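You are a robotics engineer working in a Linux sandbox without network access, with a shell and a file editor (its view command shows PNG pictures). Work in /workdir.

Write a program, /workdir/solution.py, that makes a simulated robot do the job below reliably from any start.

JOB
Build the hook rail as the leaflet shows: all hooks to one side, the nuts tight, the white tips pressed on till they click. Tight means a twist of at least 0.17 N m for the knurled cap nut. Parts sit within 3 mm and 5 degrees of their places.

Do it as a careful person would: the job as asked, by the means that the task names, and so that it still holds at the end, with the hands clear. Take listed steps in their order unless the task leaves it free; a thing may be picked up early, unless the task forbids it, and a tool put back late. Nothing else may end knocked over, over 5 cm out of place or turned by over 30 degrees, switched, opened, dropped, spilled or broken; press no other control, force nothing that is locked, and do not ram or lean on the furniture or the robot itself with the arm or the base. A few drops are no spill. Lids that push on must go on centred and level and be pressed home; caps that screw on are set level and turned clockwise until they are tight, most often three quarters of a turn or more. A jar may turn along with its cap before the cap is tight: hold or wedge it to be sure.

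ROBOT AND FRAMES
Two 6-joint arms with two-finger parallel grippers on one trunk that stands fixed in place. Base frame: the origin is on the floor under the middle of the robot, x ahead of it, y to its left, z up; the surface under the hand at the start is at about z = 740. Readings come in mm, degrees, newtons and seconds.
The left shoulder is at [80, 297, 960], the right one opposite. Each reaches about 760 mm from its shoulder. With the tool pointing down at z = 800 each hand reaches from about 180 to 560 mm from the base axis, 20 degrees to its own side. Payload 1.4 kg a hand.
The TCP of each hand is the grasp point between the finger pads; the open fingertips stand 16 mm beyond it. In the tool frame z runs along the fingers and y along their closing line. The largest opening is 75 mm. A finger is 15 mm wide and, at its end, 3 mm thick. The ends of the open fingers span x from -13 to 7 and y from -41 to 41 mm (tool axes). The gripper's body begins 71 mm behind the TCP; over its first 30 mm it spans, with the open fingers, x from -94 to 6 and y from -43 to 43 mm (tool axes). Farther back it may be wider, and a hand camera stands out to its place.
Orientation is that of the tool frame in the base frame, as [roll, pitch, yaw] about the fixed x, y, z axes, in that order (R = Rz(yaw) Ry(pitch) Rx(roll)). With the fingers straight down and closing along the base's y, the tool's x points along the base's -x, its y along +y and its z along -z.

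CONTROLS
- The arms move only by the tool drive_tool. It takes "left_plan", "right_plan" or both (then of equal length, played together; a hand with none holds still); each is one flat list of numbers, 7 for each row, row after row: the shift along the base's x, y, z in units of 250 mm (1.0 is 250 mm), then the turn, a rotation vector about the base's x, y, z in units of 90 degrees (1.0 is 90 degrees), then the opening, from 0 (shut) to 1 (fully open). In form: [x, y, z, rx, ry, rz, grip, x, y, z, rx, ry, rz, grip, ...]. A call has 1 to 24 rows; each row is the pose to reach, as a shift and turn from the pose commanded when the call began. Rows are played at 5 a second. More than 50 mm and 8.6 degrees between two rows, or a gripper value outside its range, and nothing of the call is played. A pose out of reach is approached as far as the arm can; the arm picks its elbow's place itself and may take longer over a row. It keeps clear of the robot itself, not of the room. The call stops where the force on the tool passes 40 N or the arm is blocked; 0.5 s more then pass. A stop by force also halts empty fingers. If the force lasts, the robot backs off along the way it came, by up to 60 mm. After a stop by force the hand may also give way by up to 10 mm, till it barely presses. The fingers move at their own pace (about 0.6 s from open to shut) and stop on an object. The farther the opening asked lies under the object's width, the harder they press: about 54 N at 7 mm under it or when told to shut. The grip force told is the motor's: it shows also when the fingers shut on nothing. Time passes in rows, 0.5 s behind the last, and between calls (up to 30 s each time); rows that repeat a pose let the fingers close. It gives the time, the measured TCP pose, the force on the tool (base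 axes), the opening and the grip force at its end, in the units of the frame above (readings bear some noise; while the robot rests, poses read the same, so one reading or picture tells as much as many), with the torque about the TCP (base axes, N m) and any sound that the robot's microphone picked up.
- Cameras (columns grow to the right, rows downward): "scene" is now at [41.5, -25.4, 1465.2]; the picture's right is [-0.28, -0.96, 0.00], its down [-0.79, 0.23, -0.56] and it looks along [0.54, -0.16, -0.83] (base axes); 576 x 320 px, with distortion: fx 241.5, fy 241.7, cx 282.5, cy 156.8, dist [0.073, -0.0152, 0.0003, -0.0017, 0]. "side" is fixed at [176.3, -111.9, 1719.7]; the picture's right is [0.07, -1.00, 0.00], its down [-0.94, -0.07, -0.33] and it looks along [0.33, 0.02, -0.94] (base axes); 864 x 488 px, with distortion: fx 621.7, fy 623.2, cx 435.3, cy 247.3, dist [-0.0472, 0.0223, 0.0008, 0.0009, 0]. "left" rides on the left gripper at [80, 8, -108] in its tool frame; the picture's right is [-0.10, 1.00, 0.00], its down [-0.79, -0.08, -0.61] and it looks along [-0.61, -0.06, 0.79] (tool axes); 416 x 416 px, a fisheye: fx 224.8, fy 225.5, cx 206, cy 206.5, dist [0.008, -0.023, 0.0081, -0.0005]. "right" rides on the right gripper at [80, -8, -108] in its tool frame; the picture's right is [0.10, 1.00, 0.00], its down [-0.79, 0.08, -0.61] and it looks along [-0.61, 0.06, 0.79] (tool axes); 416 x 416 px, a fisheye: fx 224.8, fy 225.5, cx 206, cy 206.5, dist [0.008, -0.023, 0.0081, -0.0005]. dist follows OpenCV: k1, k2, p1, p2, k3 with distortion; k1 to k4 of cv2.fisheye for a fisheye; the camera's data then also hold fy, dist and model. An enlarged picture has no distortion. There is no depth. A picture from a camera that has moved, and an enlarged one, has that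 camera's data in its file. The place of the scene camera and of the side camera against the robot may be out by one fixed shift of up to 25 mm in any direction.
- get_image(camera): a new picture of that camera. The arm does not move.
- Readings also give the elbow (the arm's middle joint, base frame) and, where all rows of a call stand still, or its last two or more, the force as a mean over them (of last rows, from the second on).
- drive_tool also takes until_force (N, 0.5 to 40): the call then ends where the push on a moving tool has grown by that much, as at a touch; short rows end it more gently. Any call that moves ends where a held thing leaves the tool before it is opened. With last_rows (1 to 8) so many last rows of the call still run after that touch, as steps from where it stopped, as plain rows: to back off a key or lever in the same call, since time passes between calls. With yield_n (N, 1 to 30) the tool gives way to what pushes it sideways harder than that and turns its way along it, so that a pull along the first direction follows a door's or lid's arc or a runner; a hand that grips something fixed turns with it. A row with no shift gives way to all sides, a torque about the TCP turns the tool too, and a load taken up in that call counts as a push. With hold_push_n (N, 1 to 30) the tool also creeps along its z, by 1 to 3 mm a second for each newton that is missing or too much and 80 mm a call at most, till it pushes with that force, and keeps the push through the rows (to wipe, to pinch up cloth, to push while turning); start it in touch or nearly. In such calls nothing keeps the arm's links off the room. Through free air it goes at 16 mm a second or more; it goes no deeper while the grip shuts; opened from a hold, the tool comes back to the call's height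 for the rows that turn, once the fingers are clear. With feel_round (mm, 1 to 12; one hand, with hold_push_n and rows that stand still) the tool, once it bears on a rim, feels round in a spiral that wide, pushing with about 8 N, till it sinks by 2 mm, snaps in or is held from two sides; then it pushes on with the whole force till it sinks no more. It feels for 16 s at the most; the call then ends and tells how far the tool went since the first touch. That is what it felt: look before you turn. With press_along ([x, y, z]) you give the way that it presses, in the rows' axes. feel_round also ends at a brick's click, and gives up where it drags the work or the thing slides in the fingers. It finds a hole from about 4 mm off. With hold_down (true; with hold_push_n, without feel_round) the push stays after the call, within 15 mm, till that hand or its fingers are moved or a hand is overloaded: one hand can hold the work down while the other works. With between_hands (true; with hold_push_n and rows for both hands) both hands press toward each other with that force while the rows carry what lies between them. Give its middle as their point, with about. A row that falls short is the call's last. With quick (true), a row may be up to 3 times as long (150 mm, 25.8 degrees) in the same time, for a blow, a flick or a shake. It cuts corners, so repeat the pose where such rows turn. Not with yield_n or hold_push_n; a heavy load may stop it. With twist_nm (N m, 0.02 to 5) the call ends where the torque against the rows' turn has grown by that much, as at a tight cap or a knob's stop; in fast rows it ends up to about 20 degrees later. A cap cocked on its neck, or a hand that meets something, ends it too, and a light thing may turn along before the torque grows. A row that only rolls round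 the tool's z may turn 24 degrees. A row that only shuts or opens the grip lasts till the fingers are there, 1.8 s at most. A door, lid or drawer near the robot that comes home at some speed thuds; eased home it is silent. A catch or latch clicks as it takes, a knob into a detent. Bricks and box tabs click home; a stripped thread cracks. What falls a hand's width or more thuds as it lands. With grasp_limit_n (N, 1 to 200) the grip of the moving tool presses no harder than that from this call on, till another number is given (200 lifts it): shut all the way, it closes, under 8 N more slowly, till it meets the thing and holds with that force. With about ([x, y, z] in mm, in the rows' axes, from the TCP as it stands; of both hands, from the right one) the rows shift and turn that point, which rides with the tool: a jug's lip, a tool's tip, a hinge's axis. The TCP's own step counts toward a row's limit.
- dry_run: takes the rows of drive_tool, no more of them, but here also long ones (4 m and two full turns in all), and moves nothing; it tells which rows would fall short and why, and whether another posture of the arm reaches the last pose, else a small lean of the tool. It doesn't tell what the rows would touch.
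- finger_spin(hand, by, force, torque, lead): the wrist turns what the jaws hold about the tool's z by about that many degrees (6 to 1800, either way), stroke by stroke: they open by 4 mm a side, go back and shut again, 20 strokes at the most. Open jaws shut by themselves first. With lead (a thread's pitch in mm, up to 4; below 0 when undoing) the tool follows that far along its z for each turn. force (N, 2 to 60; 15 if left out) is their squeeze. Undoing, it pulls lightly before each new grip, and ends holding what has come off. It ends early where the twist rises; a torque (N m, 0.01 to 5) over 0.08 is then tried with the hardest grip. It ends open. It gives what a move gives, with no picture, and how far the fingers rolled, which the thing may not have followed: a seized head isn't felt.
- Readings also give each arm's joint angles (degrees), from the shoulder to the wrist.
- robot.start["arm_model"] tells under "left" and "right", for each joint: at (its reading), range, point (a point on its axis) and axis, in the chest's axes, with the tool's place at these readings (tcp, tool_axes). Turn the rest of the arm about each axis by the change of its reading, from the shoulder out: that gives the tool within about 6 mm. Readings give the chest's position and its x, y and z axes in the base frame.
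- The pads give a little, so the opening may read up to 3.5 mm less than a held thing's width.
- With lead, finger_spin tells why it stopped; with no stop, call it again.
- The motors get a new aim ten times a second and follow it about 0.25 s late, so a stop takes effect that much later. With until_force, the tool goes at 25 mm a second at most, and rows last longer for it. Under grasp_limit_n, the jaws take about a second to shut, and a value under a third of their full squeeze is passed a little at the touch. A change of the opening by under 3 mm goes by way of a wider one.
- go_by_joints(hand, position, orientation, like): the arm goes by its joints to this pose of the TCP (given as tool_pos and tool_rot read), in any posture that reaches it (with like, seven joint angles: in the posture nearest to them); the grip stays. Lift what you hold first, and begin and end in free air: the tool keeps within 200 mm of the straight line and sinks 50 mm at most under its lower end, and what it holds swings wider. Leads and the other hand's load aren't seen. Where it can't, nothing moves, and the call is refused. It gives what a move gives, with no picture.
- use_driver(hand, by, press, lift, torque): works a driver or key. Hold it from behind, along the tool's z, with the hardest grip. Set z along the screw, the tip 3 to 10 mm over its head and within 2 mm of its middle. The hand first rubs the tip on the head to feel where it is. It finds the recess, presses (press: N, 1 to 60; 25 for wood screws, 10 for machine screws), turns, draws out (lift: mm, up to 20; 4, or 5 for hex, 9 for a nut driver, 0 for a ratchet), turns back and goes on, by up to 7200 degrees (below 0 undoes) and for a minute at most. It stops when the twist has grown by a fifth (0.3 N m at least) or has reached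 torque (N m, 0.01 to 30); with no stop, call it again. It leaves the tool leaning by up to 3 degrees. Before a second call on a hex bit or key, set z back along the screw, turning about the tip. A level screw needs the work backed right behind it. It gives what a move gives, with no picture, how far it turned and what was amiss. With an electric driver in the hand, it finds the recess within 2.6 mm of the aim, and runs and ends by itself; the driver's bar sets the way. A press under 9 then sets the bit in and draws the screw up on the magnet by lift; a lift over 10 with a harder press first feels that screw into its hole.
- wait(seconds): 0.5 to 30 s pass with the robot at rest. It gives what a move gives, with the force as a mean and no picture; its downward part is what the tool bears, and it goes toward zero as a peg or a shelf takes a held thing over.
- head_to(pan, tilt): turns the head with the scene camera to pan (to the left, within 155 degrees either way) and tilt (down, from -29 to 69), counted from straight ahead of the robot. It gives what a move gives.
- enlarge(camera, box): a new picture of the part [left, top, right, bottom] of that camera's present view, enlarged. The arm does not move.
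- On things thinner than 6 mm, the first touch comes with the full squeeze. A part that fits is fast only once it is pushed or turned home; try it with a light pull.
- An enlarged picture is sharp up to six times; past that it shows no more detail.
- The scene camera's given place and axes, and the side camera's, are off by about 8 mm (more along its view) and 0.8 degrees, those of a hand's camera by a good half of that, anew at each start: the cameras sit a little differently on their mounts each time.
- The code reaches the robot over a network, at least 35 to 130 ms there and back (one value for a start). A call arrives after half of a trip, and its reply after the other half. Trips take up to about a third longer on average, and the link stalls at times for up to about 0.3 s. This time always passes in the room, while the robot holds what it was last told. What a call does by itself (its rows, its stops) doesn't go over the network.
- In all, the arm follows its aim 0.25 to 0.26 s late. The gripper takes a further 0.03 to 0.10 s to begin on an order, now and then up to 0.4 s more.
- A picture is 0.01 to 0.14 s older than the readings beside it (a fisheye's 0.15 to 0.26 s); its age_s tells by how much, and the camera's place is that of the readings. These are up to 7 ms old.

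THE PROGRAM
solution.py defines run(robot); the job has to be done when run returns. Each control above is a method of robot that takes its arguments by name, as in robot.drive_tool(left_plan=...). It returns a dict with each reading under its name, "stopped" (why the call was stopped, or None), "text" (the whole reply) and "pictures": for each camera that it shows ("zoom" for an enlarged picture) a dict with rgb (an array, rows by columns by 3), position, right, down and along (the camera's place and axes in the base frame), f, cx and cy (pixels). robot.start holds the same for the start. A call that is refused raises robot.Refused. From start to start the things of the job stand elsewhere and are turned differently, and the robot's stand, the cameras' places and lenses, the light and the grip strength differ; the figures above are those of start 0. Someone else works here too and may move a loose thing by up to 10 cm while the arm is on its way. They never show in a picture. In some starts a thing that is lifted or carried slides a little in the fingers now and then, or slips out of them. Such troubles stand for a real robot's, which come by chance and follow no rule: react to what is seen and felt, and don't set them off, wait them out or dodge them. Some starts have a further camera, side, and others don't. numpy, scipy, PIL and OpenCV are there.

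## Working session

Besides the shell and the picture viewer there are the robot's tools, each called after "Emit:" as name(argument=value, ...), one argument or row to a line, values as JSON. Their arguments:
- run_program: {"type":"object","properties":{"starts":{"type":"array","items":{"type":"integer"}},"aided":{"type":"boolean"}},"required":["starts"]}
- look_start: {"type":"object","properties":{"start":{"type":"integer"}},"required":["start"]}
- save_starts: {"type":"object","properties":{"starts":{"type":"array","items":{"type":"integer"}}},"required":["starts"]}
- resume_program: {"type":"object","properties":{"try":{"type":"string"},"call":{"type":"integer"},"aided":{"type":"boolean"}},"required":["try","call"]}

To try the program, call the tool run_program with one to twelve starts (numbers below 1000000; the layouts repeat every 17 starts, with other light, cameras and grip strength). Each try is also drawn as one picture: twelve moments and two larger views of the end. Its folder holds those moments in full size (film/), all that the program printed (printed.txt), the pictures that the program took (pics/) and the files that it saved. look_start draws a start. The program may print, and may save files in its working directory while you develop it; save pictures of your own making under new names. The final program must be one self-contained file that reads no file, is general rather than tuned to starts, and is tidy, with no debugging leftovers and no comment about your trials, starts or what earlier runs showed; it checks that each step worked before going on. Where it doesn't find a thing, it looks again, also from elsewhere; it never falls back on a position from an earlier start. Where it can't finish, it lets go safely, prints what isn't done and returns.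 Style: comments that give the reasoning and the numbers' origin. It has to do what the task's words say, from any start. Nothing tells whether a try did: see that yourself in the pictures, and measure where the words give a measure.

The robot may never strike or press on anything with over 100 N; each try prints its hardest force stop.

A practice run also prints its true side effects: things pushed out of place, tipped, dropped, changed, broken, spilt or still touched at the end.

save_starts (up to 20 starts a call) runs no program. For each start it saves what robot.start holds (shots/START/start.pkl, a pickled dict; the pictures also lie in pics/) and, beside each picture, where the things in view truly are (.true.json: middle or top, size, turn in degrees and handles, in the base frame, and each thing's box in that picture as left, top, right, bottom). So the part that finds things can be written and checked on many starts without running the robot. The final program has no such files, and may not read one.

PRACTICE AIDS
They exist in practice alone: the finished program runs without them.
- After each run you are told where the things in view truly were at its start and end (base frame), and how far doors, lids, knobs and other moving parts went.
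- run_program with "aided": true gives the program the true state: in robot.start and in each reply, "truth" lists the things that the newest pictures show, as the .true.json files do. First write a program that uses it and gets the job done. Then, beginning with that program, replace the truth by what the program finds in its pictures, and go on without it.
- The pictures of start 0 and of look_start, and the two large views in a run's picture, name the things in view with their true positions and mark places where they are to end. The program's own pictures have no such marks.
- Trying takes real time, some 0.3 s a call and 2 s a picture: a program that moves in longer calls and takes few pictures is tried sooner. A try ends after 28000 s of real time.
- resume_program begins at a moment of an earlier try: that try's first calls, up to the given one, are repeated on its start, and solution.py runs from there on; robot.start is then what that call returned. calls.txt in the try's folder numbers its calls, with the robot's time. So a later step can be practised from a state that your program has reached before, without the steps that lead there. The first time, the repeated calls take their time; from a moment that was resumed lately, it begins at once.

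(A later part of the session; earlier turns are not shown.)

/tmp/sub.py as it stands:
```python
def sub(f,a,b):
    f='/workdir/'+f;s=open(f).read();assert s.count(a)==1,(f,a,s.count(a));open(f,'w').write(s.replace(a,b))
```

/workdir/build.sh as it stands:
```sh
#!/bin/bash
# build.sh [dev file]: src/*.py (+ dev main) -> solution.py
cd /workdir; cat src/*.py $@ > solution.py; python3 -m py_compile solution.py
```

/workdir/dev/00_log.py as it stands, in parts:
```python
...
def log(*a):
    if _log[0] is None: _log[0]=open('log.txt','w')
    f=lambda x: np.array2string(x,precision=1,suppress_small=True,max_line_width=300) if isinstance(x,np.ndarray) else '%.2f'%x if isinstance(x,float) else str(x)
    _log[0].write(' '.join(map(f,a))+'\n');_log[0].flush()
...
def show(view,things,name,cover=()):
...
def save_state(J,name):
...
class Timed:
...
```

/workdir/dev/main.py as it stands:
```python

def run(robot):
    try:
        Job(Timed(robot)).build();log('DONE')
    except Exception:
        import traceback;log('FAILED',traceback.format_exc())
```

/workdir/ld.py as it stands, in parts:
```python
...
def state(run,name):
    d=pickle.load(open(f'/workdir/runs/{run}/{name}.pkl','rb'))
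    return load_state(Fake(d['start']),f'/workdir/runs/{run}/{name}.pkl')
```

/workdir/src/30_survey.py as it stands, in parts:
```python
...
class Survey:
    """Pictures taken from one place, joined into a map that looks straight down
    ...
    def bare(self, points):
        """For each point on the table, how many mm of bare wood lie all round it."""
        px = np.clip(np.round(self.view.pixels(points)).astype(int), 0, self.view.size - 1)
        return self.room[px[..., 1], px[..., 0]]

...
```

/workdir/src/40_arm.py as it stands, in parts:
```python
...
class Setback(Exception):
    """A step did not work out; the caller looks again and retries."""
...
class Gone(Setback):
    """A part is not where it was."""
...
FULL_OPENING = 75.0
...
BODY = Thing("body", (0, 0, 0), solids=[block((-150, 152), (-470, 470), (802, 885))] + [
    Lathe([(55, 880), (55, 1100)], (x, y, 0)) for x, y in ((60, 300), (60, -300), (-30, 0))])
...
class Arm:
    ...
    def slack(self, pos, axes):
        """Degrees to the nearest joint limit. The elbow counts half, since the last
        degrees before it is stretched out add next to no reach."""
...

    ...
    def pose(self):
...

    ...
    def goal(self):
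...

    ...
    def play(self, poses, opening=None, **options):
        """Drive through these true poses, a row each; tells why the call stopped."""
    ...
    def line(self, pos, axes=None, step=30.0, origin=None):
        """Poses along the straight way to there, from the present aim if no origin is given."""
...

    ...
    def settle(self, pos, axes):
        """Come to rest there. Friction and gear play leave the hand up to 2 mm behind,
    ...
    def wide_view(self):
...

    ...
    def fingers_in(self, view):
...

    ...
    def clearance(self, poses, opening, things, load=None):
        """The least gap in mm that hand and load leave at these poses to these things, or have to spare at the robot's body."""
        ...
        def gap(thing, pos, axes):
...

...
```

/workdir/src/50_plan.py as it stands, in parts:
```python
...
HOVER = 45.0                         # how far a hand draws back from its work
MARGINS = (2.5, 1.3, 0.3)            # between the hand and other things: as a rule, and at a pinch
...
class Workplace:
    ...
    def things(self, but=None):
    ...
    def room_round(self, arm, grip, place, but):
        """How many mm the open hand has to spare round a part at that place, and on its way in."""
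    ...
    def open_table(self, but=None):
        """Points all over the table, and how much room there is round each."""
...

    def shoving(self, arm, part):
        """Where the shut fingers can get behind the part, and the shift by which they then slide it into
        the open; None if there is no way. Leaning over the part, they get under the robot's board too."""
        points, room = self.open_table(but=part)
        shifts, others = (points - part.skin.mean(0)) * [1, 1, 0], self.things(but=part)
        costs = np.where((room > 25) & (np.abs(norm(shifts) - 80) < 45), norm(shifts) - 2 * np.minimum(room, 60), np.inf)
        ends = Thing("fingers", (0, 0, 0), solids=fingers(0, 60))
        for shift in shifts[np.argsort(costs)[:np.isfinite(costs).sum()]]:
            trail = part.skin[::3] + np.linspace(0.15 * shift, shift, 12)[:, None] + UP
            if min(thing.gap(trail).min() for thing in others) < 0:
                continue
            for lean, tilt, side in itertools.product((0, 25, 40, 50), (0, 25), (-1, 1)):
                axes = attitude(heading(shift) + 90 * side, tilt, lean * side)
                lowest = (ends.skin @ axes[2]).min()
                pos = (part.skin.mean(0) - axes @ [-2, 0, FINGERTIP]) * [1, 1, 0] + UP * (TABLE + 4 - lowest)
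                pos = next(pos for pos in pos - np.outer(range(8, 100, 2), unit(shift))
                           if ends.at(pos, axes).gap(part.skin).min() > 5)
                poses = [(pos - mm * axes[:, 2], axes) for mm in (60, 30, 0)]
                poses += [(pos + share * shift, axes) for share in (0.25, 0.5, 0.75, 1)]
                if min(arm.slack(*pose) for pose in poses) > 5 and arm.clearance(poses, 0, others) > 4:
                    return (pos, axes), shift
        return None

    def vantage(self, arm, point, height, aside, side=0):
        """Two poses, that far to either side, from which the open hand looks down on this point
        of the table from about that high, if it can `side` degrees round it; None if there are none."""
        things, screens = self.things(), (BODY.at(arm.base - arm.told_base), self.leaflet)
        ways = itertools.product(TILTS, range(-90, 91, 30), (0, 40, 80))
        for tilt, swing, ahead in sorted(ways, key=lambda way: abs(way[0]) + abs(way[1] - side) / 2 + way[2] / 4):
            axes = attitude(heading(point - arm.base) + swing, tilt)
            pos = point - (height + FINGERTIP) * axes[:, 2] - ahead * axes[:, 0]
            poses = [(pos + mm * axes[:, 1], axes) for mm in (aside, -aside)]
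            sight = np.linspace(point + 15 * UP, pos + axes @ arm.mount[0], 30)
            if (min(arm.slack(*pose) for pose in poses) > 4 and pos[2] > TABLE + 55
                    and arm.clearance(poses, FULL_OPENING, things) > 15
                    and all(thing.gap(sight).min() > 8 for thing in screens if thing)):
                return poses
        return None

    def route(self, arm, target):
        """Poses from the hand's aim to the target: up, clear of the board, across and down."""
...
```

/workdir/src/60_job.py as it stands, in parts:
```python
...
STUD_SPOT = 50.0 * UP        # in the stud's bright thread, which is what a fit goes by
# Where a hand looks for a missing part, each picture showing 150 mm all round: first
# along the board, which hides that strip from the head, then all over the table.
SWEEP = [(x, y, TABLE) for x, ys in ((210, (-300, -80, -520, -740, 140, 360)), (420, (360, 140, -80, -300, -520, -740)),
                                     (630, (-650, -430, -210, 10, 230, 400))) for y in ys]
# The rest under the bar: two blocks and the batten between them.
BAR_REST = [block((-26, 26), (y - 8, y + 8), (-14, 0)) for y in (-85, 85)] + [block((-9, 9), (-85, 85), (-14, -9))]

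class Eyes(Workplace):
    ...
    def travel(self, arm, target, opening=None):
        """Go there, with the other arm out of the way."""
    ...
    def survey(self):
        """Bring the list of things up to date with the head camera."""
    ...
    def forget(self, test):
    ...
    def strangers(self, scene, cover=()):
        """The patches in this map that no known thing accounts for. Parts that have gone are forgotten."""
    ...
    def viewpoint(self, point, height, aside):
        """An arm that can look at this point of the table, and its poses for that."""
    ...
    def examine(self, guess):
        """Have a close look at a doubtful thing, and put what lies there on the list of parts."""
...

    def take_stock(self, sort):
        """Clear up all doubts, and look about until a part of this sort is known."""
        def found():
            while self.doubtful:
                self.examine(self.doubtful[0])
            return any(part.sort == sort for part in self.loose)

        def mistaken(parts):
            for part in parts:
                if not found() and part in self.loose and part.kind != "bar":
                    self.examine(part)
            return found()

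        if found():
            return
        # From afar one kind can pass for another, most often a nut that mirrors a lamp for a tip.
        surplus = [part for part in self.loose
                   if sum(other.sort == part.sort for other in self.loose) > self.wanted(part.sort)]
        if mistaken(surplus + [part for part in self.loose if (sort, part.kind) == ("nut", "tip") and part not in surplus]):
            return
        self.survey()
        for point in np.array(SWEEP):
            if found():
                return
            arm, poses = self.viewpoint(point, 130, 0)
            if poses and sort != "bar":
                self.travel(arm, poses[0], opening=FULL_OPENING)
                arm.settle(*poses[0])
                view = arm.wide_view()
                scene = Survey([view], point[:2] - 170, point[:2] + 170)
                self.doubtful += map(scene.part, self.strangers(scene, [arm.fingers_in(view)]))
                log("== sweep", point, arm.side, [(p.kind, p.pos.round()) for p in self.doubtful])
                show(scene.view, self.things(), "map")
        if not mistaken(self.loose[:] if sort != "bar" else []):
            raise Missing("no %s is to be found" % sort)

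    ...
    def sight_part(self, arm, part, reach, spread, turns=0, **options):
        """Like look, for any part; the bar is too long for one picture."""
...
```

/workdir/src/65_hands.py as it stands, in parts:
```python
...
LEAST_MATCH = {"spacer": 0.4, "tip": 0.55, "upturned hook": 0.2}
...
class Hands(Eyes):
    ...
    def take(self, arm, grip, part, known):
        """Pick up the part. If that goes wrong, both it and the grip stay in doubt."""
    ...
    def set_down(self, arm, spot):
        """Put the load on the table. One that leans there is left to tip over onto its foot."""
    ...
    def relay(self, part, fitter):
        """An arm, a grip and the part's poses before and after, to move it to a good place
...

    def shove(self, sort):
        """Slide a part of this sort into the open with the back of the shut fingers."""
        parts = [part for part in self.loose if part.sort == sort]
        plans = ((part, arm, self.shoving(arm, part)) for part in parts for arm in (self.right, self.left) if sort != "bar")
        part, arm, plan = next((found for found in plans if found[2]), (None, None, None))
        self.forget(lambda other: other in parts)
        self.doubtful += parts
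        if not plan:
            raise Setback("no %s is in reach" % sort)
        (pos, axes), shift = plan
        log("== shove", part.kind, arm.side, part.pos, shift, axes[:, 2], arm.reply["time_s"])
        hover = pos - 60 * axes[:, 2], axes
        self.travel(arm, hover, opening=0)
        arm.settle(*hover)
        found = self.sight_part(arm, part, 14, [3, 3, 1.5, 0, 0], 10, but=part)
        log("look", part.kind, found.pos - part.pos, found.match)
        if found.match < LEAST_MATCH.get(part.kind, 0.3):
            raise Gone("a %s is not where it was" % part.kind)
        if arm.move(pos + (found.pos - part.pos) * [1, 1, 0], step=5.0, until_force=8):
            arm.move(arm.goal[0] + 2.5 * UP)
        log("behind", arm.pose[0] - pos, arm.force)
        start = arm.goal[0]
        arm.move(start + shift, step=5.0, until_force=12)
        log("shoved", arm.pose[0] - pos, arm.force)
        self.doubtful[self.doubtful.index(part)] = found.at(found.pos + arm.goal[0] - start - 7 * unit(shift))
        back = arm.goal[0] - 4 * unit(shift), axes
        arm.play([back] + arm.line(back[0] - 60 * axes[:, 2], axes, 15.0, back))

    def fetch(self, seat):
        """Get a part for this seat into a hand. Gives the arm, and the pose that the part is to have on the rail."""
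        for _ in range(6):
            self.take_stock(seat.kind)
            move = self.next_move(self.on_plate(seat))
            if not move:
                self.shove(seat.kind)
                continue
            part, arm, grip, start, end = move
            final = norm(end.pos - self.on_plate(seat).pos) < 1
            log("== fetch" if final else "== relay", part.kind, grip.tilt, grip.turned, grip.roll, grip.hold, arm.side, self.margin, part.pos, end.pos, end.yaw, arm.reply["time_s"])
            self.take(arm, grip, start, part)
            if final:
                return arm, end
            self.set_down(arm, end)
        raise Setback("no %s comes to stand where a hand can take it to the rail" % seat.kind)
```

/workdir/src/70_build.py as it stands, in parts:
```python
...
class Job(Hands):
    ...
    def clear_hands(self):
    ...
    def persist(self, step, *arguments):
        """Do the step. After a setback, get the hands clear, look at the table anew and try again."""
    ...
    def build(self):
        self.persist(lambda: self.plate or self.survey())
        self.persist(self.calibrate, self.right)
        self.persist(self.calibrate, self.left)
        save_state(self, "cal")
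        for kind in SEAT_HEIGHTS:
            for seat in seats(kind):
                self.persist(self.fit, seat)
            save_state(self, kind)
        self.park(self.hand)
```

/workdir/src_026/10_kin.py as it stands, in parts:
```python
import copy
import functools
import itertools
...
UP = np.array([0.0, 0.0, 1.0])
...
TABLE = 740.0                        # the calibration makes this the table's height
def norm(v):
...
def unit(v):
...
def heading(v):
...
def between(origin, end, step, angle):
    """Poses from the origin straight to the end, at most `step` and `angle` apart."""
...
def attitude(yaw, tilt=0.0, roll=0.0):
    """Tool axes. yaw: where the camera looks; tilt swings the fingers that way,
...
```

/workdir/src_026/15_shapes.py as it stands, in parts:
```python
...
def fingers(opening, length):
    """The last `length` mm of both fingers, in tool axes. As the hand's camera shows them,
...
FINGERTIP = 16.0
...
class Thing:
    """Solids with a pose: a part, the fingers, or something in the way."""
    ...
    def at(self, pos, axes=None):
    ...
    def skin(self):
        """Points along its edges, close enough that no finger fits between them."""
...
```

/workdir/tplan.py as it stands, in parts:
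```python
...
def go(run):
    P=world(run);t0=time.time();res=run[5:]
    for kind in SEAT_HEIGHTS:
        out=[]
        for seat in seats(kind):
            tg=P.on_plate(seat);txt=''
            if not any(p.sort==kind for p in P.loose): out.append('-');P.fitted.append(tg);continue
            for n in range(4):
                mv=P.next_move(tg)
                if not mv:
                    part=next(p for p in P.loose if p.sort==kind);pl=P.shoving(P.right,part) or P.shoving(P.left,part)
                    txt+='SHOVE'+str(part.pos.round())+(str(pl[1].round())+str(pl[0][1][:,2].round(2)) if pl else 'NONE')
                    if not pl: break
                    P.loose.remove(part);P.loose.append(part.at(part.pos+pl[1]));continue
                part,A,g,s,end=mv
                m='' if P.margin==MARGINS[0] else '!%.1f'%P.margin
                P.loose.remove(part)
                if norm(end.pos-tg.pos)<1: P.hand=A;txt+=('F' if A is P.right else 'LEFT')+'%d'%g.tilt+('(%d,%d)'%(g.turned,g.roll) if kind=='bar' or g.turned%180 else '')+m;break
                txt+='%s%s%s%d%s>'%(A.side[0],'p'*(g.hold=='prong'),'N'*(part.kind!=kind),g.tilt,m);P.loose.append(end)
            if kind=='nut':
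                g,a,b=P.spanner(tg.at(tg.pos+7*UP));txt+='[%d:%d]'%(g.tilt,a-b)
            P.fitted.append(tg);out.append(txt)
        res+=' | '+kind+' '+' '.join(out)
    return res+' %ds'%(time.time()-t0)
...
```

```bash
cd /workdir && cat > /tmp/ed2.py <<'E'
import sys;sys.path.insert(0,'/workdir')
from sub import sub
P='/workdir/src/50_plan.py'
s=open(P).read();i=s.index('    def shoving(');j=s.index('    def vantage(')
open(P,'w').write(s[:i]+'''    def shoving(self, arm, part):
        """The hand's poses before and after it slides the part into the open with the back of its shut
        fingers, and the part's shift; None if there is no way. Leaning over it, they get under the board too."""
        def behind(shift, axes):
            """The fingers 5 mm over the table, and 4 mm short of the part."""
            pos = (middle - axes @ [-2, 0, FINGERTIP]) * [1, 1, 0] + UP * (TABLE + 5 - (ends.skin @ axes[2]).min())
            return next(pos for pos in pos - np.outer(range(8, 120), unit(shift)) if ends.at(pos, axes).gap(part.skin).min() > 4)

        middle, others = part.skin.mean(0), self.things(but=part)
        ends = Thing("fingers", (0, 0, 0), solids=fingers(0, 60))
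        points, room = self.open_table(but=part)
        shifts = (points - middle) * [1, 1, 0]
        costs = np.where((room > 25) & (np.abs(norm(shifts) - 80) < 45), norm(shifts) - np.minimum(room, 60), np.inf)
        for shift in shifts[np.argsort(costs)[:np.isfinite(costs).sum()]]:
            trail = part.skin[::3] + np.linspace(0.15 * shift, shift, 12)[:, None] + UP
            if min(thing.gap(trail).min() for thing in others) < 0:
                continue
            for lean, tilt, side in itertools.product((0, 25, 40, 45, 50), (0, 25), (-1, 1)):
                # The hand rights itself on the way, which lifts the wrist over the rail.
                first, last = (attitude(heading(shift) + 90 * side, tilt, angle * side) for angle in (lean, lean / 2))
                start, end = (behind(shift, first), first), (behind(shift, last) + shift, last)
                poses = [(start[0] - mm * first[:, 2], first) for mm in (60, 30, 0)] + between(start, end, 15, 7)
                if min(arm.slack(*pose) for pose in poses) > 5 and arm.clearance(poses, 0, others) > 1:
                    return start, end, shift
        return None

'''+s[j:])

J='src/60_job.py'
sub(J,'''# Where a hand looks for a missing part, each picture showing 150 mm all round: first
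# along the board, which hides that strip from the head, then all over the table.
SWEEP = [(x, y, TABLE) for x, ys in ((210, (-300, -80, -520, -740, 140, 360)), (420, (360, 140, -80, -300, -520, -740)),
                                     (630, (-650, -430, -210, 10, 230, 400))) for y in ys]
''','''# Where a hand looks for a missing part, each picture showing 150 mm all round: first
# along the board, which hides that strip from the head, then all over the table.
BY_BOARD = [(210, y) for y in (-300, -80, 140, 360, -520)]
SWEEP = (BY_BOARD + [(210, -740)] + [(420, y) for y in (-740, -520, -300, -80, 140, 360)]
         + [(630, y) for y in (400, 230, 10, -210, -430, -650)])
''')
sub(J,'''    def take_stock(self, sort):
        """Clear up all doubts, and look about until a part of this sort is known."""
        def found():
            while self.doubtful:
                self.examine(self.doubtful[0])
            return any(part.sort == sort for part in self.loose)
''','''    def known_parts(self):
        """The parts on the table, once all doubts are cleared up."""
        while self.doubtful:
            self.examine(self.doubtful[0])
        return self.loose

    def scan(self, x, y):
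        """Look round this point of the table for things that are not on the lists."""
        point = np.array([x, y, TABLE])
        arm, poses = self.viewpoint(point, 130, 0)
        if poses:
            self.travel(arm, poses[0], opening=FULL_OPENING)
            arm.settle(*poses[0])
            view = arm.wide_view()
            scene = Survey([view], point[:2] - 170, point[:2] + 170)
            self.doubtful += map(scene.part, self.strangers(scene, [arm.fingers_in(view)]))
            log("== sweep", point, arm.side, [(p.kind, p.pos.round()) for p in self.doubtful])
            show(scene.view, self.things(), "map")

    def take_stock(self, sort):
        """Look about until a part of this sort is known."""
        def found():
            return any(part.sort == sort for part in self.known_parts())
''')
s=open('/workdir/'+J).read();i=s.index('        for point in np.array(SWEEP):');j=s.index('        if not mistaken(self.loose[:] if')
open('/workdir/'+J,'w').write(s[:i]+'''        for point in SWEEP:
            if not found() and sort != "bar":
                self.scan(*point)
'''+s[j:])

H='/workdir/src/65_hands.py'
s=open(H).read();i=s.index('    def shove(');j=s.index('    def fetch(')
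open(H,'w').write(s[:i]+'''    def shove(self, parts):
        """Slide one of these parts into the open with the back of the shut fingers."""
        ways = ((part, arm, self.shoving(arm, part)) for part in parts for arm in (self.right, self.left) if part.kind != "bar")
        part, arm, plan = next((way for way in ways if way[2]), (parts[0], None, None))
        self.loose.remove(part)
        self.doubtful.append(part)
        if not plan:
            raise Setback("no hand can get at a %s" % part.kind)
        (pos, axes), end, shift = plan
        log("== shove", part.kind, arm.side, part.pos, shift, axes[:, 2], arm.reply["time_s"])
        hover = pos - 60 * axes[:, 2], axes
        self.travel(arm, hover, opening=0)
        arm.settle(*hover)
        found = self.sight_part(arm, part, 14, [3, 3, 1.5, 0, 0], 10, but=part)
        log("look", part.kind, found.pos - part.pos, found.match)
        if found.match < LEAST_MATCH.get(part.kind, 0.3):
            raise Gone("a %s is not where it was" % part.kind)
        offset = (found.pos - part.pos) * [1, 1, 0]
        if arm.move(pos + offset, step=5.0, until_force=8):
            offset[2] += 2.5                                 # it has met the table
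        log("behind", arm.pose[0] - pos, arm.force)
        self.doubtful[-1] = found.at(found.pos + shift)
        arm.move(end[0] + offset, end[1], step=5.0, until_force=12)
        log("shoved", arm.pose[0] - end[0], arm.force)
        pos, axes = arm.goal[0] - 4 * unit(shift), arm.goal[1]
        arm.play([(pos, axes)] + arm.line(pos - 60 * axes[:, 2], axes, 15.0, (pos, axes)))

    def clear_board(self):
        """A hand gets at parts by the robot's board only if it leans far out over the plate.
        So they are moved into the open while the plate is still bare."""
        for point in BY_BOARD:
            if len(self.known_parts()) < sum(map(self.wanted, ("bar", "spacer", "hook", "nut", "tip"))):
                self.scan(*point)
        board, self.margin = BODY.at(self.right.base - self.right.told_base), MARGINS[0]
        for _ in range(4):
            parts = [part for part in self.known_parts() if board.gap(part.skin * [1, 1, 0] + 850 * UP).min() < HOVER]
            if not parts:
                return
            move = self.relay(parts[0], self.right)
            if move:
                arm, grip, start, end = move
                log("== clear", parts[0].kind, grip.tilt, start.yaw, arm.side, parts[0].pos, end.pos, arm.reply["time_s"])
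                self.take(arm, grip, start, parts[0])
                self.set_down(arm, end)
            else:
                self.shove(parts)

'''+s[j:])
sub('src/65_hands.py',"self.shove(seat.kind)","self.shove([part for part in self.loose if part.sort == seat.kind])")
sub('src/70_build.py','''        save_state(self, "cal")
''','''        save_state(self, "cal")
        with contextlib.suppress(Setback):       # what is left there may yet be reached later
            self.persist(self.clear_board)
        self.clear_hands()
''')
sub('src/10_kin.py',"import copy\n","import contextlib\nimport copy\n")
sub('tplan.py',"(str(pl[1].round())+str(pl[0][1][:,2].round(2)) if pl else 'NONE')","(str(pl[2].round())+str(pl[0][1][:,2].round(2)) if pl else 'NONE')")
sub('tplan.py',"part.at(part.pos+pl[1])","part.at(part.pos+pl[2])")
E
python3 /tmp/ed2.py && cat > /tmp/t5.py <<'E'
import sys,re;sys.path.insert(0,'/workdir')
from ld import *
import time
for run,true in (('026_start44',(175,-245)),('024_start27',(175,-245)),('026_start35',(190,-32)),('024_start18',(190,-32))):
  for dx in (0,-5,-10,-20):
    J=state(run,'cal');A=J.right
    off={'026_start44':(15,4),'024_start27':(-7,6),'026_start35':(-5,-16),'024_start18':(17,4)}[run]
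    part=Thing('tip',(true[0]+off[0]+dx,true[1]+off[1],740));J.forget(lambda p:norm(p.pos-part.pos)<30);J.loose.append(part)
    t=time.time();mv=J.relay(part,A);t1=time.time()-t;pl=J.shoving(A,part)
    print(run,dx,'relay',mv and (mv[0].side,mv[1].tilt,round(mv[2].yaw),round(J.room_round(mv[0],mv[1],mv[2],part),1)),round(t1,1),'shove',pl and (pl[0][0].round(),pl[0][1][:,2].round(2),pl[2].round()),round(time.time()-t-t1,1))
    if pl:
        try: r=J.route(A,(pl[0][0]-60*pl[0][1][:,2],pl[0][1]));print('     route',len(r),round(A.clearance(r,0,J.things()),1),round(min(A.slack(*p) for p in r),1))
        except Setback as e: print('    ',e)
E
OMP_NUM_THREADS=1 python3 /tmp/t5.py
```

```text
026_start44 0 relay None 2.0 shove (array([ 179., -253.,  761.]), array([-0.68,  0.24, -0.69]), array([70., 21., -0.])) 0.1
     route 36 15.8 1.7
026_start44 -5 relay None 1.9 shove (array([ 172., -253.,  760.]), array([-0.72,  0.27, -0.64]), array([95., 21., -0.])) 1.4
     route 34 11.8 1.8
026_start44 -10 relay None 2.0 shove None 2.7
026_start44 -20 relay None 2.0 shove None 2.3
024_start27 0 relay None 2.1 shove (array([ 155., -251.,  760.]), array([-0.71,  0.28, -0.64]), array([92., 19., -0.])) 0.4
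     route 34 12.1 1.3
024_start27 -5 relay None 2.1 shove None 1.5
024_start27 -10 relay None 2.2 shove None 1.3
024_start27 -20 relay None 2.1 shove None 0.7
026_start35 0 relay ('right', -40, 10, np.float64(4.7)) 1.5 shove (array([175., -61., 761.]), array([-0.69,  0.19, -0.69]), array([75., 28., -0.])) 0.1
     route 36 21.2 5.3
026_start35 -5 relay ('right', -42, 10, np.float64(3.6)) 4.3 shove (array([169., -61., 761.]), array([-0.69,  0.21, -0.69]), array([80., 28., -0.])) 0.1
     route 36 21.3 5.7
026_start35 -10 relay None 5.6 shove (array([163., -61., 760.]), array([-0.74,  0.2 , -0.64]), array([85., 28., -0.])) 0.1
     route 35 18.8 5.7
026_start35 -20 relay None 5.3 shove None 1.2
024_start18 0 relay ('right', -40, 10, np.float64(5.0)) 1.4 shove (array([198., -42., 761.]), array([-0.71,  0.1 , -0.69]), array([53., 28., -0.])) 0.1
     route 36 22.5 4.9
024_start18 -5 relay ('left', -40, 20, np.float64(2.9)) 2.6 shove (array([193., -42., 761.]), array([-0.71,  0.13, -0.69]), array([58., 28., -0.])) 0.1
     route 36 21.9 5.2
024_start18 -10 relay ('left', -42, 20, np.float64(4.2)) 5.6 shove (array([186., -42., 760.]), array([-0.76,  0.13, -0.64]), array([63., 28., -0.])) 0.1
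     route 35 20.8 4.8
024_start18 -20 relay None 5.6 shove (array([170., -39., 759.]), array([-0.74,  0.34, -0.58]), array([73.,  8., -0.])) 0.5
     route 35 10.4 5.3
```

```bash
cd /workdir && python3 - <<'E'
from sub import sub
P='src/50_plan.py'
sub(P,'''        def behind(shift, axes):
            """The fingers 5 mm over the table, and 4 mm short of the part."""
            pos = (middle - axes @ [-2, 0, FINGERTIP]) * [1, 1, 0] + UP * (TABLE + 5 - (ends.skin @ axes[2]).min())
            return next(pos for pos in pos - np.outer(range(8, 120), unit(shift)) if ends.at(pos, axes).gap(part.skin).min() > 4)
''','''        def behind(shift, axes, height):
            """The fingers that high over the table, and 3 mm short of the part."""
            pos = (middle - axes @ [-2, 0, FINGERTIP]) * [1, 1, 0] + UP * (TABLE + height - (ends.skin @ axes[2]).min())
            return next(pos for pos in pos - np.outer(range(120), unit(shift)) if ends.at(pos, axes).gap(part.skin).min() > 3)
''')
sub(P,'''        for shift in shifts[np.argsort(costs)[:np.isfinite(costs).sum()]]:
''','''        for height, shift in itertools.product((5, 9), shifts[np.argsort(costs)[:np.isfinite(costs).sum()]]):
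''')
sub(P,"start, end = (behind(shift, first), first), (behind(shift, last) + shift, last)","start, end = (behind(shift, first, height), first), (behind(shift, last, 5) + shift, last)")
sub(P,"arm.clearance(poses, 0, others) > 1:","arm.clearance(poses, 0, others) > 0:")
E
OMP_NUM_THREADS=1 python3 /tmp/t5.py | grep -v route; ./build.sh dev/00_log.py dev/main.py
```

```text
026_start44 0 relay None 2.0 shove (array([ 181., -253.,  761.]), array([-0.68,  0.24, -0.69]), array([70., 21., -0.])) 0.1
026_start44 -5 relay None 2.0 shove (array([ 176., -253.,  761.]), array([-0.67,  0.25, -0.69]), array([75., 21., -0.])) 0.1
026_start44 -10 relay None 2.0 shove (array([ 174., -251.,  764.]), array([-0.73,  0.25, -0.64]), array([80., 21., -0.])) 3.1
026_start44 -20 relay None 2.1 shove None 4.8
024_start27 0 relay None 2.2 shove (array([ 158., -250.,  761.]), array([-0.66,  0.3 , -0.69]), array([92., 19., -0.])) 0.3
024_start27 -5 relay None 2.1 shove (array([ 148., -251.,  759.]), array([-0.76,  0.28, -0.58]), array([97., 19., -0.])) 0.4
024_start27 -10 relay None 2.1 shove None 2.7
024_start27 -20 relay None 2.0 shove None 1.4
026_start35 0 relay ('right', -40, 10, np.float64(4.7)) 1.5 shove (array([177., -60., 761.]), array([-0.69,  0.19, -0.69]), array([75., 28., -0.])) 0.1
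026_start35 -5 relay ('right', -42, 10, np.float64(3.6)) 4.2 shove (array([171., -60., 761.]), array([-0.69,  0.21, -0.69]), array([80., 28., -0.])) 0.1
026_start35 -10 relay None 5.6 shove (array([166., -60., 761.]), array([-0.69,  0.22, -0.69]), array([85., 28., -0.])) 0.1
026_start35 -20 relay None 5.5 shove (array([149., -58., 759.]), array([-0.73,  0.36, -0.58]), array([95.,  8., -0.])) 0.3
024_start18 0 relay ('right', -40, 10, np.float64(5.0)) 1.5 shove (array([200., -41., 761.]), array([-0.71,  0.1 , -0.69]), array([53., 28., -0.])) 0.1
024_start18 -5 relay ('left', -40, 20, np.float64(2.9)) 2.8 shove (array([195., -41., 761.]), array([-0.71,  0.13, -0.69]), array([58., 28., -0.])) 0.1
024_start18 -10 relay ('left', -42, 20, np.float64(4.2)) 5.3 shove (array([189., -41., 761.]), array([-0.7 ,  0.15, -0.69]), array([63., 28., -0.])) 0.1
024_start18 -20 relay None 5.3 shove (array([171., -38., 759.]), array([-0.74,  0.34, -0.58]), array([73.,  8., -0.])) 0.4
```

```bash
cd /workdir && cat > dev/e9.py <<'E'

def run(robot):
    try:
        J=Job(Timed(robot))
        J.persist(lambda: J.plate or J.survey());J.persist(J.calibrate,J.right);J.persist(J.calibrate,J.left);save_state(J,'cal')
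        J.persist(J.clear_board);log('END',[(p.kind,p.pos.round()) for p in J.known_parts() if p.pos[0]<300],len(J.loose),J.right.reply['time_s']);log('DONE')
    except Exception:
        import traceback;log('FAILED',traceback.format_exc())
E
./build.sh dev/00_log.py dev/e9.py
```

```text
(no output)
```

Emit:
run_program(
  starts=[61,78,95,44,52],
)

```text
start 61: the program ran to its end; ended at 228 s after 130 calls; force stops 0; side effects: none; picture: runs/029_start61/film.png
truly, at the start (base frame, mm): wall plate middle [387.0, -180.0, 768.0], turned -92.0 degrees; face bar middle [475.0, -157.0, 757.0], turned -92.0 degrees; rail spacer middle [299.0, -156.0, 748.0], turned -25.0 degrees; rail hook middle [305.0, -296.0, 760.0], turned 18.0 degrees; rail spacer middle [451.0, 57.0, 748.0], turned 91.0 degrees; rail hook middle [400.0, -445.0, 760.0], turned -155.0 degrees; rail spacer middle [261.0, -77.0, 748.0], turned -14.0 degrees; rail hook middle [474.0, -405.0, 760.0], turned 30.0 degrees; rail spacer middle [361.0, 175.0, 748.0], turned -159.0 degrees; rail hook middle [289.0, -514.0, 760.0], turned -7.0 degrees; knurled cap nut middle [520.0, 220.0, 751.0], turned 173.0 degrees; hook tip middle [175.0, -245.0, 748.0], turned 93.0 degrees; knurled cap nut middle [258.0, 46.0, 751.0], turned 4.0 degrees; hook tip middle [314.0, -104.0, 748.0], turned 53.0 degrees; knurled cap nut middle [256.0, -3.0, 751.0], turned 135.0 degrees; hook tip middle [330.0, 121.0, 748.0], turned -171.0 degrees
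truly, at the end (base frame, mm): wall plate middle [387.0, -180.0, 768.0], turned -92.0 degrees; face bar middle [475.0, -157.0, 757.0], turned -92.0 degrees; rail spacer middle [299.0, -156.0, 748.0], turned -25.0 degrees; rail hook middle [305.0, -296.0, 760.0], turned 18.0 degrees; rail spacer middle [451.0, 57.0, 748.0], turned 91.0 degrees; rail hook middle [400.0, -445.0, 760.0], turned -155.0 degrees; rail spacer middle [261.0, -77.0, 748.0], turned -14.0 degrees; rail hook middle [474.0, -405.0, 760.0], turned 30.0 degrees; rail spacer middle [361.0, 175.0, 748.0], turned -159.0 degrees; rail hook middle [289.0, -514.0, 760.0], turned -7.0 degrees; knurled cap nut middle [520.0, 220.0, 751.0], turned 173.0 degrees; hook tip middle [242.0, -220.0, 748.0], turned 81.0 degrees; knurled cap nut middle [258.0, 46.0, 751.0], turned 4.0 degrees; hook tip middle [314.0, -104.0, 748.0], turned 53.0 degrees; knurled cap nut middle [256.0, -3.0, 751.0], turned 135.0 degrees; hook tip middle [330.0, 121.0, 748.0], turned -171.0 degrees

start 78: the program ran to its end; ended at 219 s after 127 calls; force stops 0; side effects: none; picture: runs/029_start78/film.png
truly, at the start (base frame, mm): wall plate middle [387.0, -180.0, 768.0], turned -92.0 degrees; face bar middle [475.0, -157.0, 757.0], turned -92.0 degrees; rail spacer middle [299.0, -155.0, 748.0], turned -25.0 degrees; rail hook middle [305.0, -296.0, 760.0], turned 18.0 degrees; rail spacer middle [451.0, 57.0, 748.0], turned 91.0 degrees; rail hook middle [401.0, -445.0, 760.0], turned -155.0 degrees; rail spacer middle [261.0, -77.0, 748.0], turned -14.0 degrees; rail hook middle [474.0, -405.0, 760.0], turned 30.0 degrees; rail spacer middle [361.0, 176.0, 748.0], turned -159.0 degrees; rail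 hook middle [289.0, -514.0, 760.0], turned -7.0 degrees; knurled cap nut middle [520.0, 220.0, 751.0], turned 173.0 degrees; hook tip middle [175.0, -245.0, 748.0], turned 93.0 degrees; knurled cap nut middle [257.0, 46.0, 751.0], turned 4.0 degrees; hook tip middle [314.0, -104.0, 748.0], turned 53.0 degrees; knurled cap nut middle [256.0, -3.0, 751.0], turned 135.0 degrees; hook tip middle [330.0, 121.0, 748.0], turned -171.0 degrees
truly, at the end (base frame, mm): wall plate middle [387.0, -180.0, 768.0], turned -92.0 degrees; face bar middle [475.0, -157.0, 757.0], turned -92.0 degrees; rail spacer middle [299.0, -155.0, 748.0], turned -25.0 degrees; rail hook middle [305.0, -296.0, 760.0], turned 18.0 degrees; rail spacer middle [451.0, 57.0, 748.0], turned 91.0 degrees; rail hook middle [401.0, -445.0, 760.0], turned -155.0 degrees; rail spacer middle [261.0, -77.0, 748.0], turned -14.0 degrees; rail hook middle [474.0, -405.0, 760.0], turned 30.0 degrees; rail spacer middle [361.0, 176.0, 748.0], turned -159.0 degrees; rail hook middle [289.0, -514.0, 760.0], turned -7.0 degrees; knurled cap nut middle [520.0, 220.0, 751.0], turned 173.0 degrees; hook tip middle [233.0, -210.0, 748.0], turned 90.0 degrees; knurled cap nut middle [257.0, 46.0, 751.0], turned 4.0 degrees; hook tip middle [314.0, -104.0, 748.0], turned 53.0 degrees; knurled cap nut middle [256.0, -3.0, 751.0], turned 135.0 degrees; hook tip middle [330.0, 121.0, 748.0], turned -171.0 degrees

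start 95: the program ran to its end; ended at 237 s after 130 calls; force stops 0; side effects: none; picture: runs/029_start95/film.png
truly, at the start (base frame, mm): wall plate middle [387.0, -180.0, 768.0], turned -92.0 degrees; face bar middle [475.0, -157.0, 757.0], turned -92.0 degrees; rail spacer middle [299.0, -155.0, 748.0], turned -25.0 degrees; rail hook middle [305.0, -296.0, 760.0], turned 18.0 degrees; rail spacer middle [451.0, 57.0, 748.0], turned 91.0 degrees; rail hook middle [401.0, -445.0, 760.0], turned -155.0 degrees; rail spacer middle [261.0, -77.0, 748.0], turned -14.0 degrees; rail hook middle [474.0, -405.0, 760.0], turned 30.0 degrees; rail spacer middle [361.0, 176.0, 748.0], turned -159.0 degrees; rail hook middle [289.0, -514.0, 760.0], turned -7.0 degrees; knurled cap nut middle [520.0, 220.0, 751.0], turned 173.0 degrees; hook tip middle [175.0, -245.0, 748.0], turned 93.0 degrees; knurled cap nut middle [257.0, 46.0, 751.0], turned 4.0 degrees; hook tip middle [314.0, -104.0, 748.0], turned 53.0 degrees; knurled cap nut middle [256.0, -3.0, 751.0], turned 135.0 degrees; hook tip middle [330.0, 121.0, 748.0], turned -171.0 degrees
truly, at the end (base frame, mm): wall plate middle [387.0, -180.0, 768.0], turned -92.0 degrees; face bar middle [475.0, -157.0, 757.0], turned -92.0 degrees; rail spacer middle [299.0, -155.0, 748.0], turned -25.0 degrees; rail hook middle [305.0, -296.0, 760.0], turned 18.0 degrees; rail spacer middle [451.0, 57.0, 748.0], turned 91.0 degrees; rail hook middle [401.0, -445.0, 760.0], turned -155.0 degrees; rail spacer middle [261.0, -77.0, 748.0], turned -14.0 degrees; rail hook middle [474.0, -405.0, 760.0], turned 30.0 degrees; rail spacer middle [361.0, 176.0, 748.0], turned -159.0 degrees; rail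 hook middle [289.0, -514.0, 760.0], turned -7.0 degrees; knurled cap nut middle [520.0, 220.0, 751.0], turned 173.0 degrees; hook tip middle [239.0, -213.0, 748.0], turned 91.0 degrees; knurled cap nut middle [257.0, 46.0, 751.0], turned 4.0 degrees; hook tip middle [314.0, -104.0, 748.0], turned 53.0 degrees; knurled cap nut middle [256.0, -3.0, 751.0], turned 135.0 degrees; hook tip middle [330.0, 121.0, 748.0], turned -171.0 degrees

start 44: the program ran to its end; ended at 244 s after 146 calls; force stops 0; side effects: none; picture: runs/029_start44/film.png
truly, at the start (base frame, mm): wall plate middle [387.0, -180.0, 768.0], turned -92.0 degrees; face bar middle [475.0, -157.0, 757.0], turned -92.0 degrees; rail spacer middle [299.0, -156.0, 748.0], turned -25.0 degrees; rail hook middle [305.0, -296.0, 760.0], turned 18.0 degrees; rail spacer middle [451.0, 57.0, 748.0], turned 91.0 degrees; rail hook middle [400.0, -445.0, 760.0], turned -155.0 degrees; rail spacer middle [261.0, -77.0, 748.0], turned -14.0 degrees; rail hook middle [474.0, -405.0, 760.0], turned 30.0 degrees; rail spacer middle [361.0, 175.0, 748.0], turned -159.0 degrees; rail hook middle [289.0, -514.0, 760.0], turned -7.0 degrees; knurled cap nut middle [520.0, 220.0, 751.0], turned 173.0 degrees; hook tip middle [175.0, -245.0, 748.0], turned 93.0 degrees; knurled cap nut middle [258.0, 46.0, 751.0], turned 4.0 degrees; hook tip middle [314.0, -104.0, 748.0], turned 53.0 degrees; knurled cap nut middle [256.0, -3.0, 751.0], turned 135.0 degrees; hook tip middle [330.0, 121.0, 748.0], turned -171.0 degrees
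truly, at the end (base frame, mm): wall plate middle [387.0, -180.0, 768.0], turned -92.0 degrees; face bar middle [475.0, -157.0, 757.0], turned -92.0 degrees; rail spacer middle [299.0, -156.0, 748.0], turned -25.0 degrees; rail hook middle [305.0, -296.0, 760.0], turned 18.0 degrees; rail spacer middle [451.0, 57.0, 748.0], turned 91.0 degrees; rail hook middle [400.0, -445.0, 760.0], turned -155.0 degrees; rail spacer middle [261.0, -77.0, 748.0], turned -14.0 degrees; rail hook middle [474.0, -405.0, 760.0], turned 30.0 degrees; rail spacer middle [361.0, 175.0, 748.0], turned -159.0 degrees; rail hook middle [289.0, -514.0, 760.0], turned -7.0 degrees; knurled cap nut middle [520.0, 220.0, 751.0], turned 173.0 degrees; hook tip middle [235.0, -225.0, 748.0], turned 95.0 degrees; knurled cap nut middle [258.0, 46.0, 751.0], turned 4.0 degrees; hook tip middle [314.0, -104.0, 748.0], turned 53.0 degrees; knurled cap nut middle [256.0, -3.0, 751.0], turned 135.0 degrees; hook tip middle [330.0, 121.0, 748.0], turned -171.0 degrees

start 52: the program ran to its end; ended at 618 s after 353 calls; force stops 0; side effects: hr nut0 is still touched; picture: runs/029_start52/film.png
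truly, at the start (base frame, mm): wall plate middle [407.0, -201.0, 768.0], turned -89.0 degrees; face bar middle [483.0, -127.0, 757.0], turned -89.0 degrees; rail spacer middle [433.0, 20.0, 748.0], turned -17.0 degrees; rail hook middle [242.0, -442.0, 760.0], turned 63.0 degrees; rail spacer middle [548.0, -53.0, 748.0], turned -172.0 degrees; rail hook middle [492.0, -555.0, 760.0], turned -179.0 degrees; rail spacer middle [303.0, 52.0, 748.0], turned -90.0 degrees; rail hook middle [408.0, -443.0, 760.0], turned 168.0 degrees; rail spacer middle [470.0, 80.0, 748.0], turned 111.0 degrees; rail hook middle [239.0, -350.0, 760.0], turned -34.0 degrees; knurled cap nut middle [241.0, -71.0, 751.0], turned 38.0 degrees; hook tip middle [295.0, -113.0, 748.0], turned -74.0 degrees; knurled cap nut middle [600.0, 71.0, 751.0], turned -148.0 degrees; hook tip middle [190.0, -32.0, 748.0], turned -166.0 degrees; knurled cap nut middle [380.0, 220.0, 751.0], turned 11.0 degrees; hook tip middle [221.0, -525.0, 748.0], turned -110.0 degrees
truly, at the end (base frame, mm): wall plate middle [407.0, -201.0, 768.0], turned -89.0 degrees; face bar middle [483.0, -127.0, 757.0], turned -89.0 degrees; rail spacer middle [433.0, 20.0, 748.0], turned -17.0 degrees; rail hook middle [290.0, -529.0, 760.0], turned -89.0 degrees; rail spacer middle [548.0, -53.0, 748.0], turned -172.0 degrees; rail hook middle [492.0, -555.0, 760.0], turned -179.0 degrees; rail spacer middle [303.0, 52.0, 748.0], turned -90.0 degrees; rail hook middle [408.0, -443.0, 760.0], turned 168.0 degrees; rail spacer middle [470.0, 80.0, 748.0], turned 111.0 degrees; rail hook middle [239.0, -350.0, 760.0], turned -34.0 degrees; knurled cap nut middle [242.0, -71.0, 751.0], turned 41.0 degrees; hook tip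 middle [295.0, -113.0, 748.0], turned -74.0 degrees; knurled cap nut middle [600.0, 71.0, 751.0], turned -148.0 degrees; hook tip middle [206.0, -83.0, 748.0], turned 179.0 degrees; knurled cap nut middle [380.0, 220.0, 751.0], turned 11.0 degrees; hook tip middle [221.0, -525.0, 748.0], turned -110.0 degrees
```

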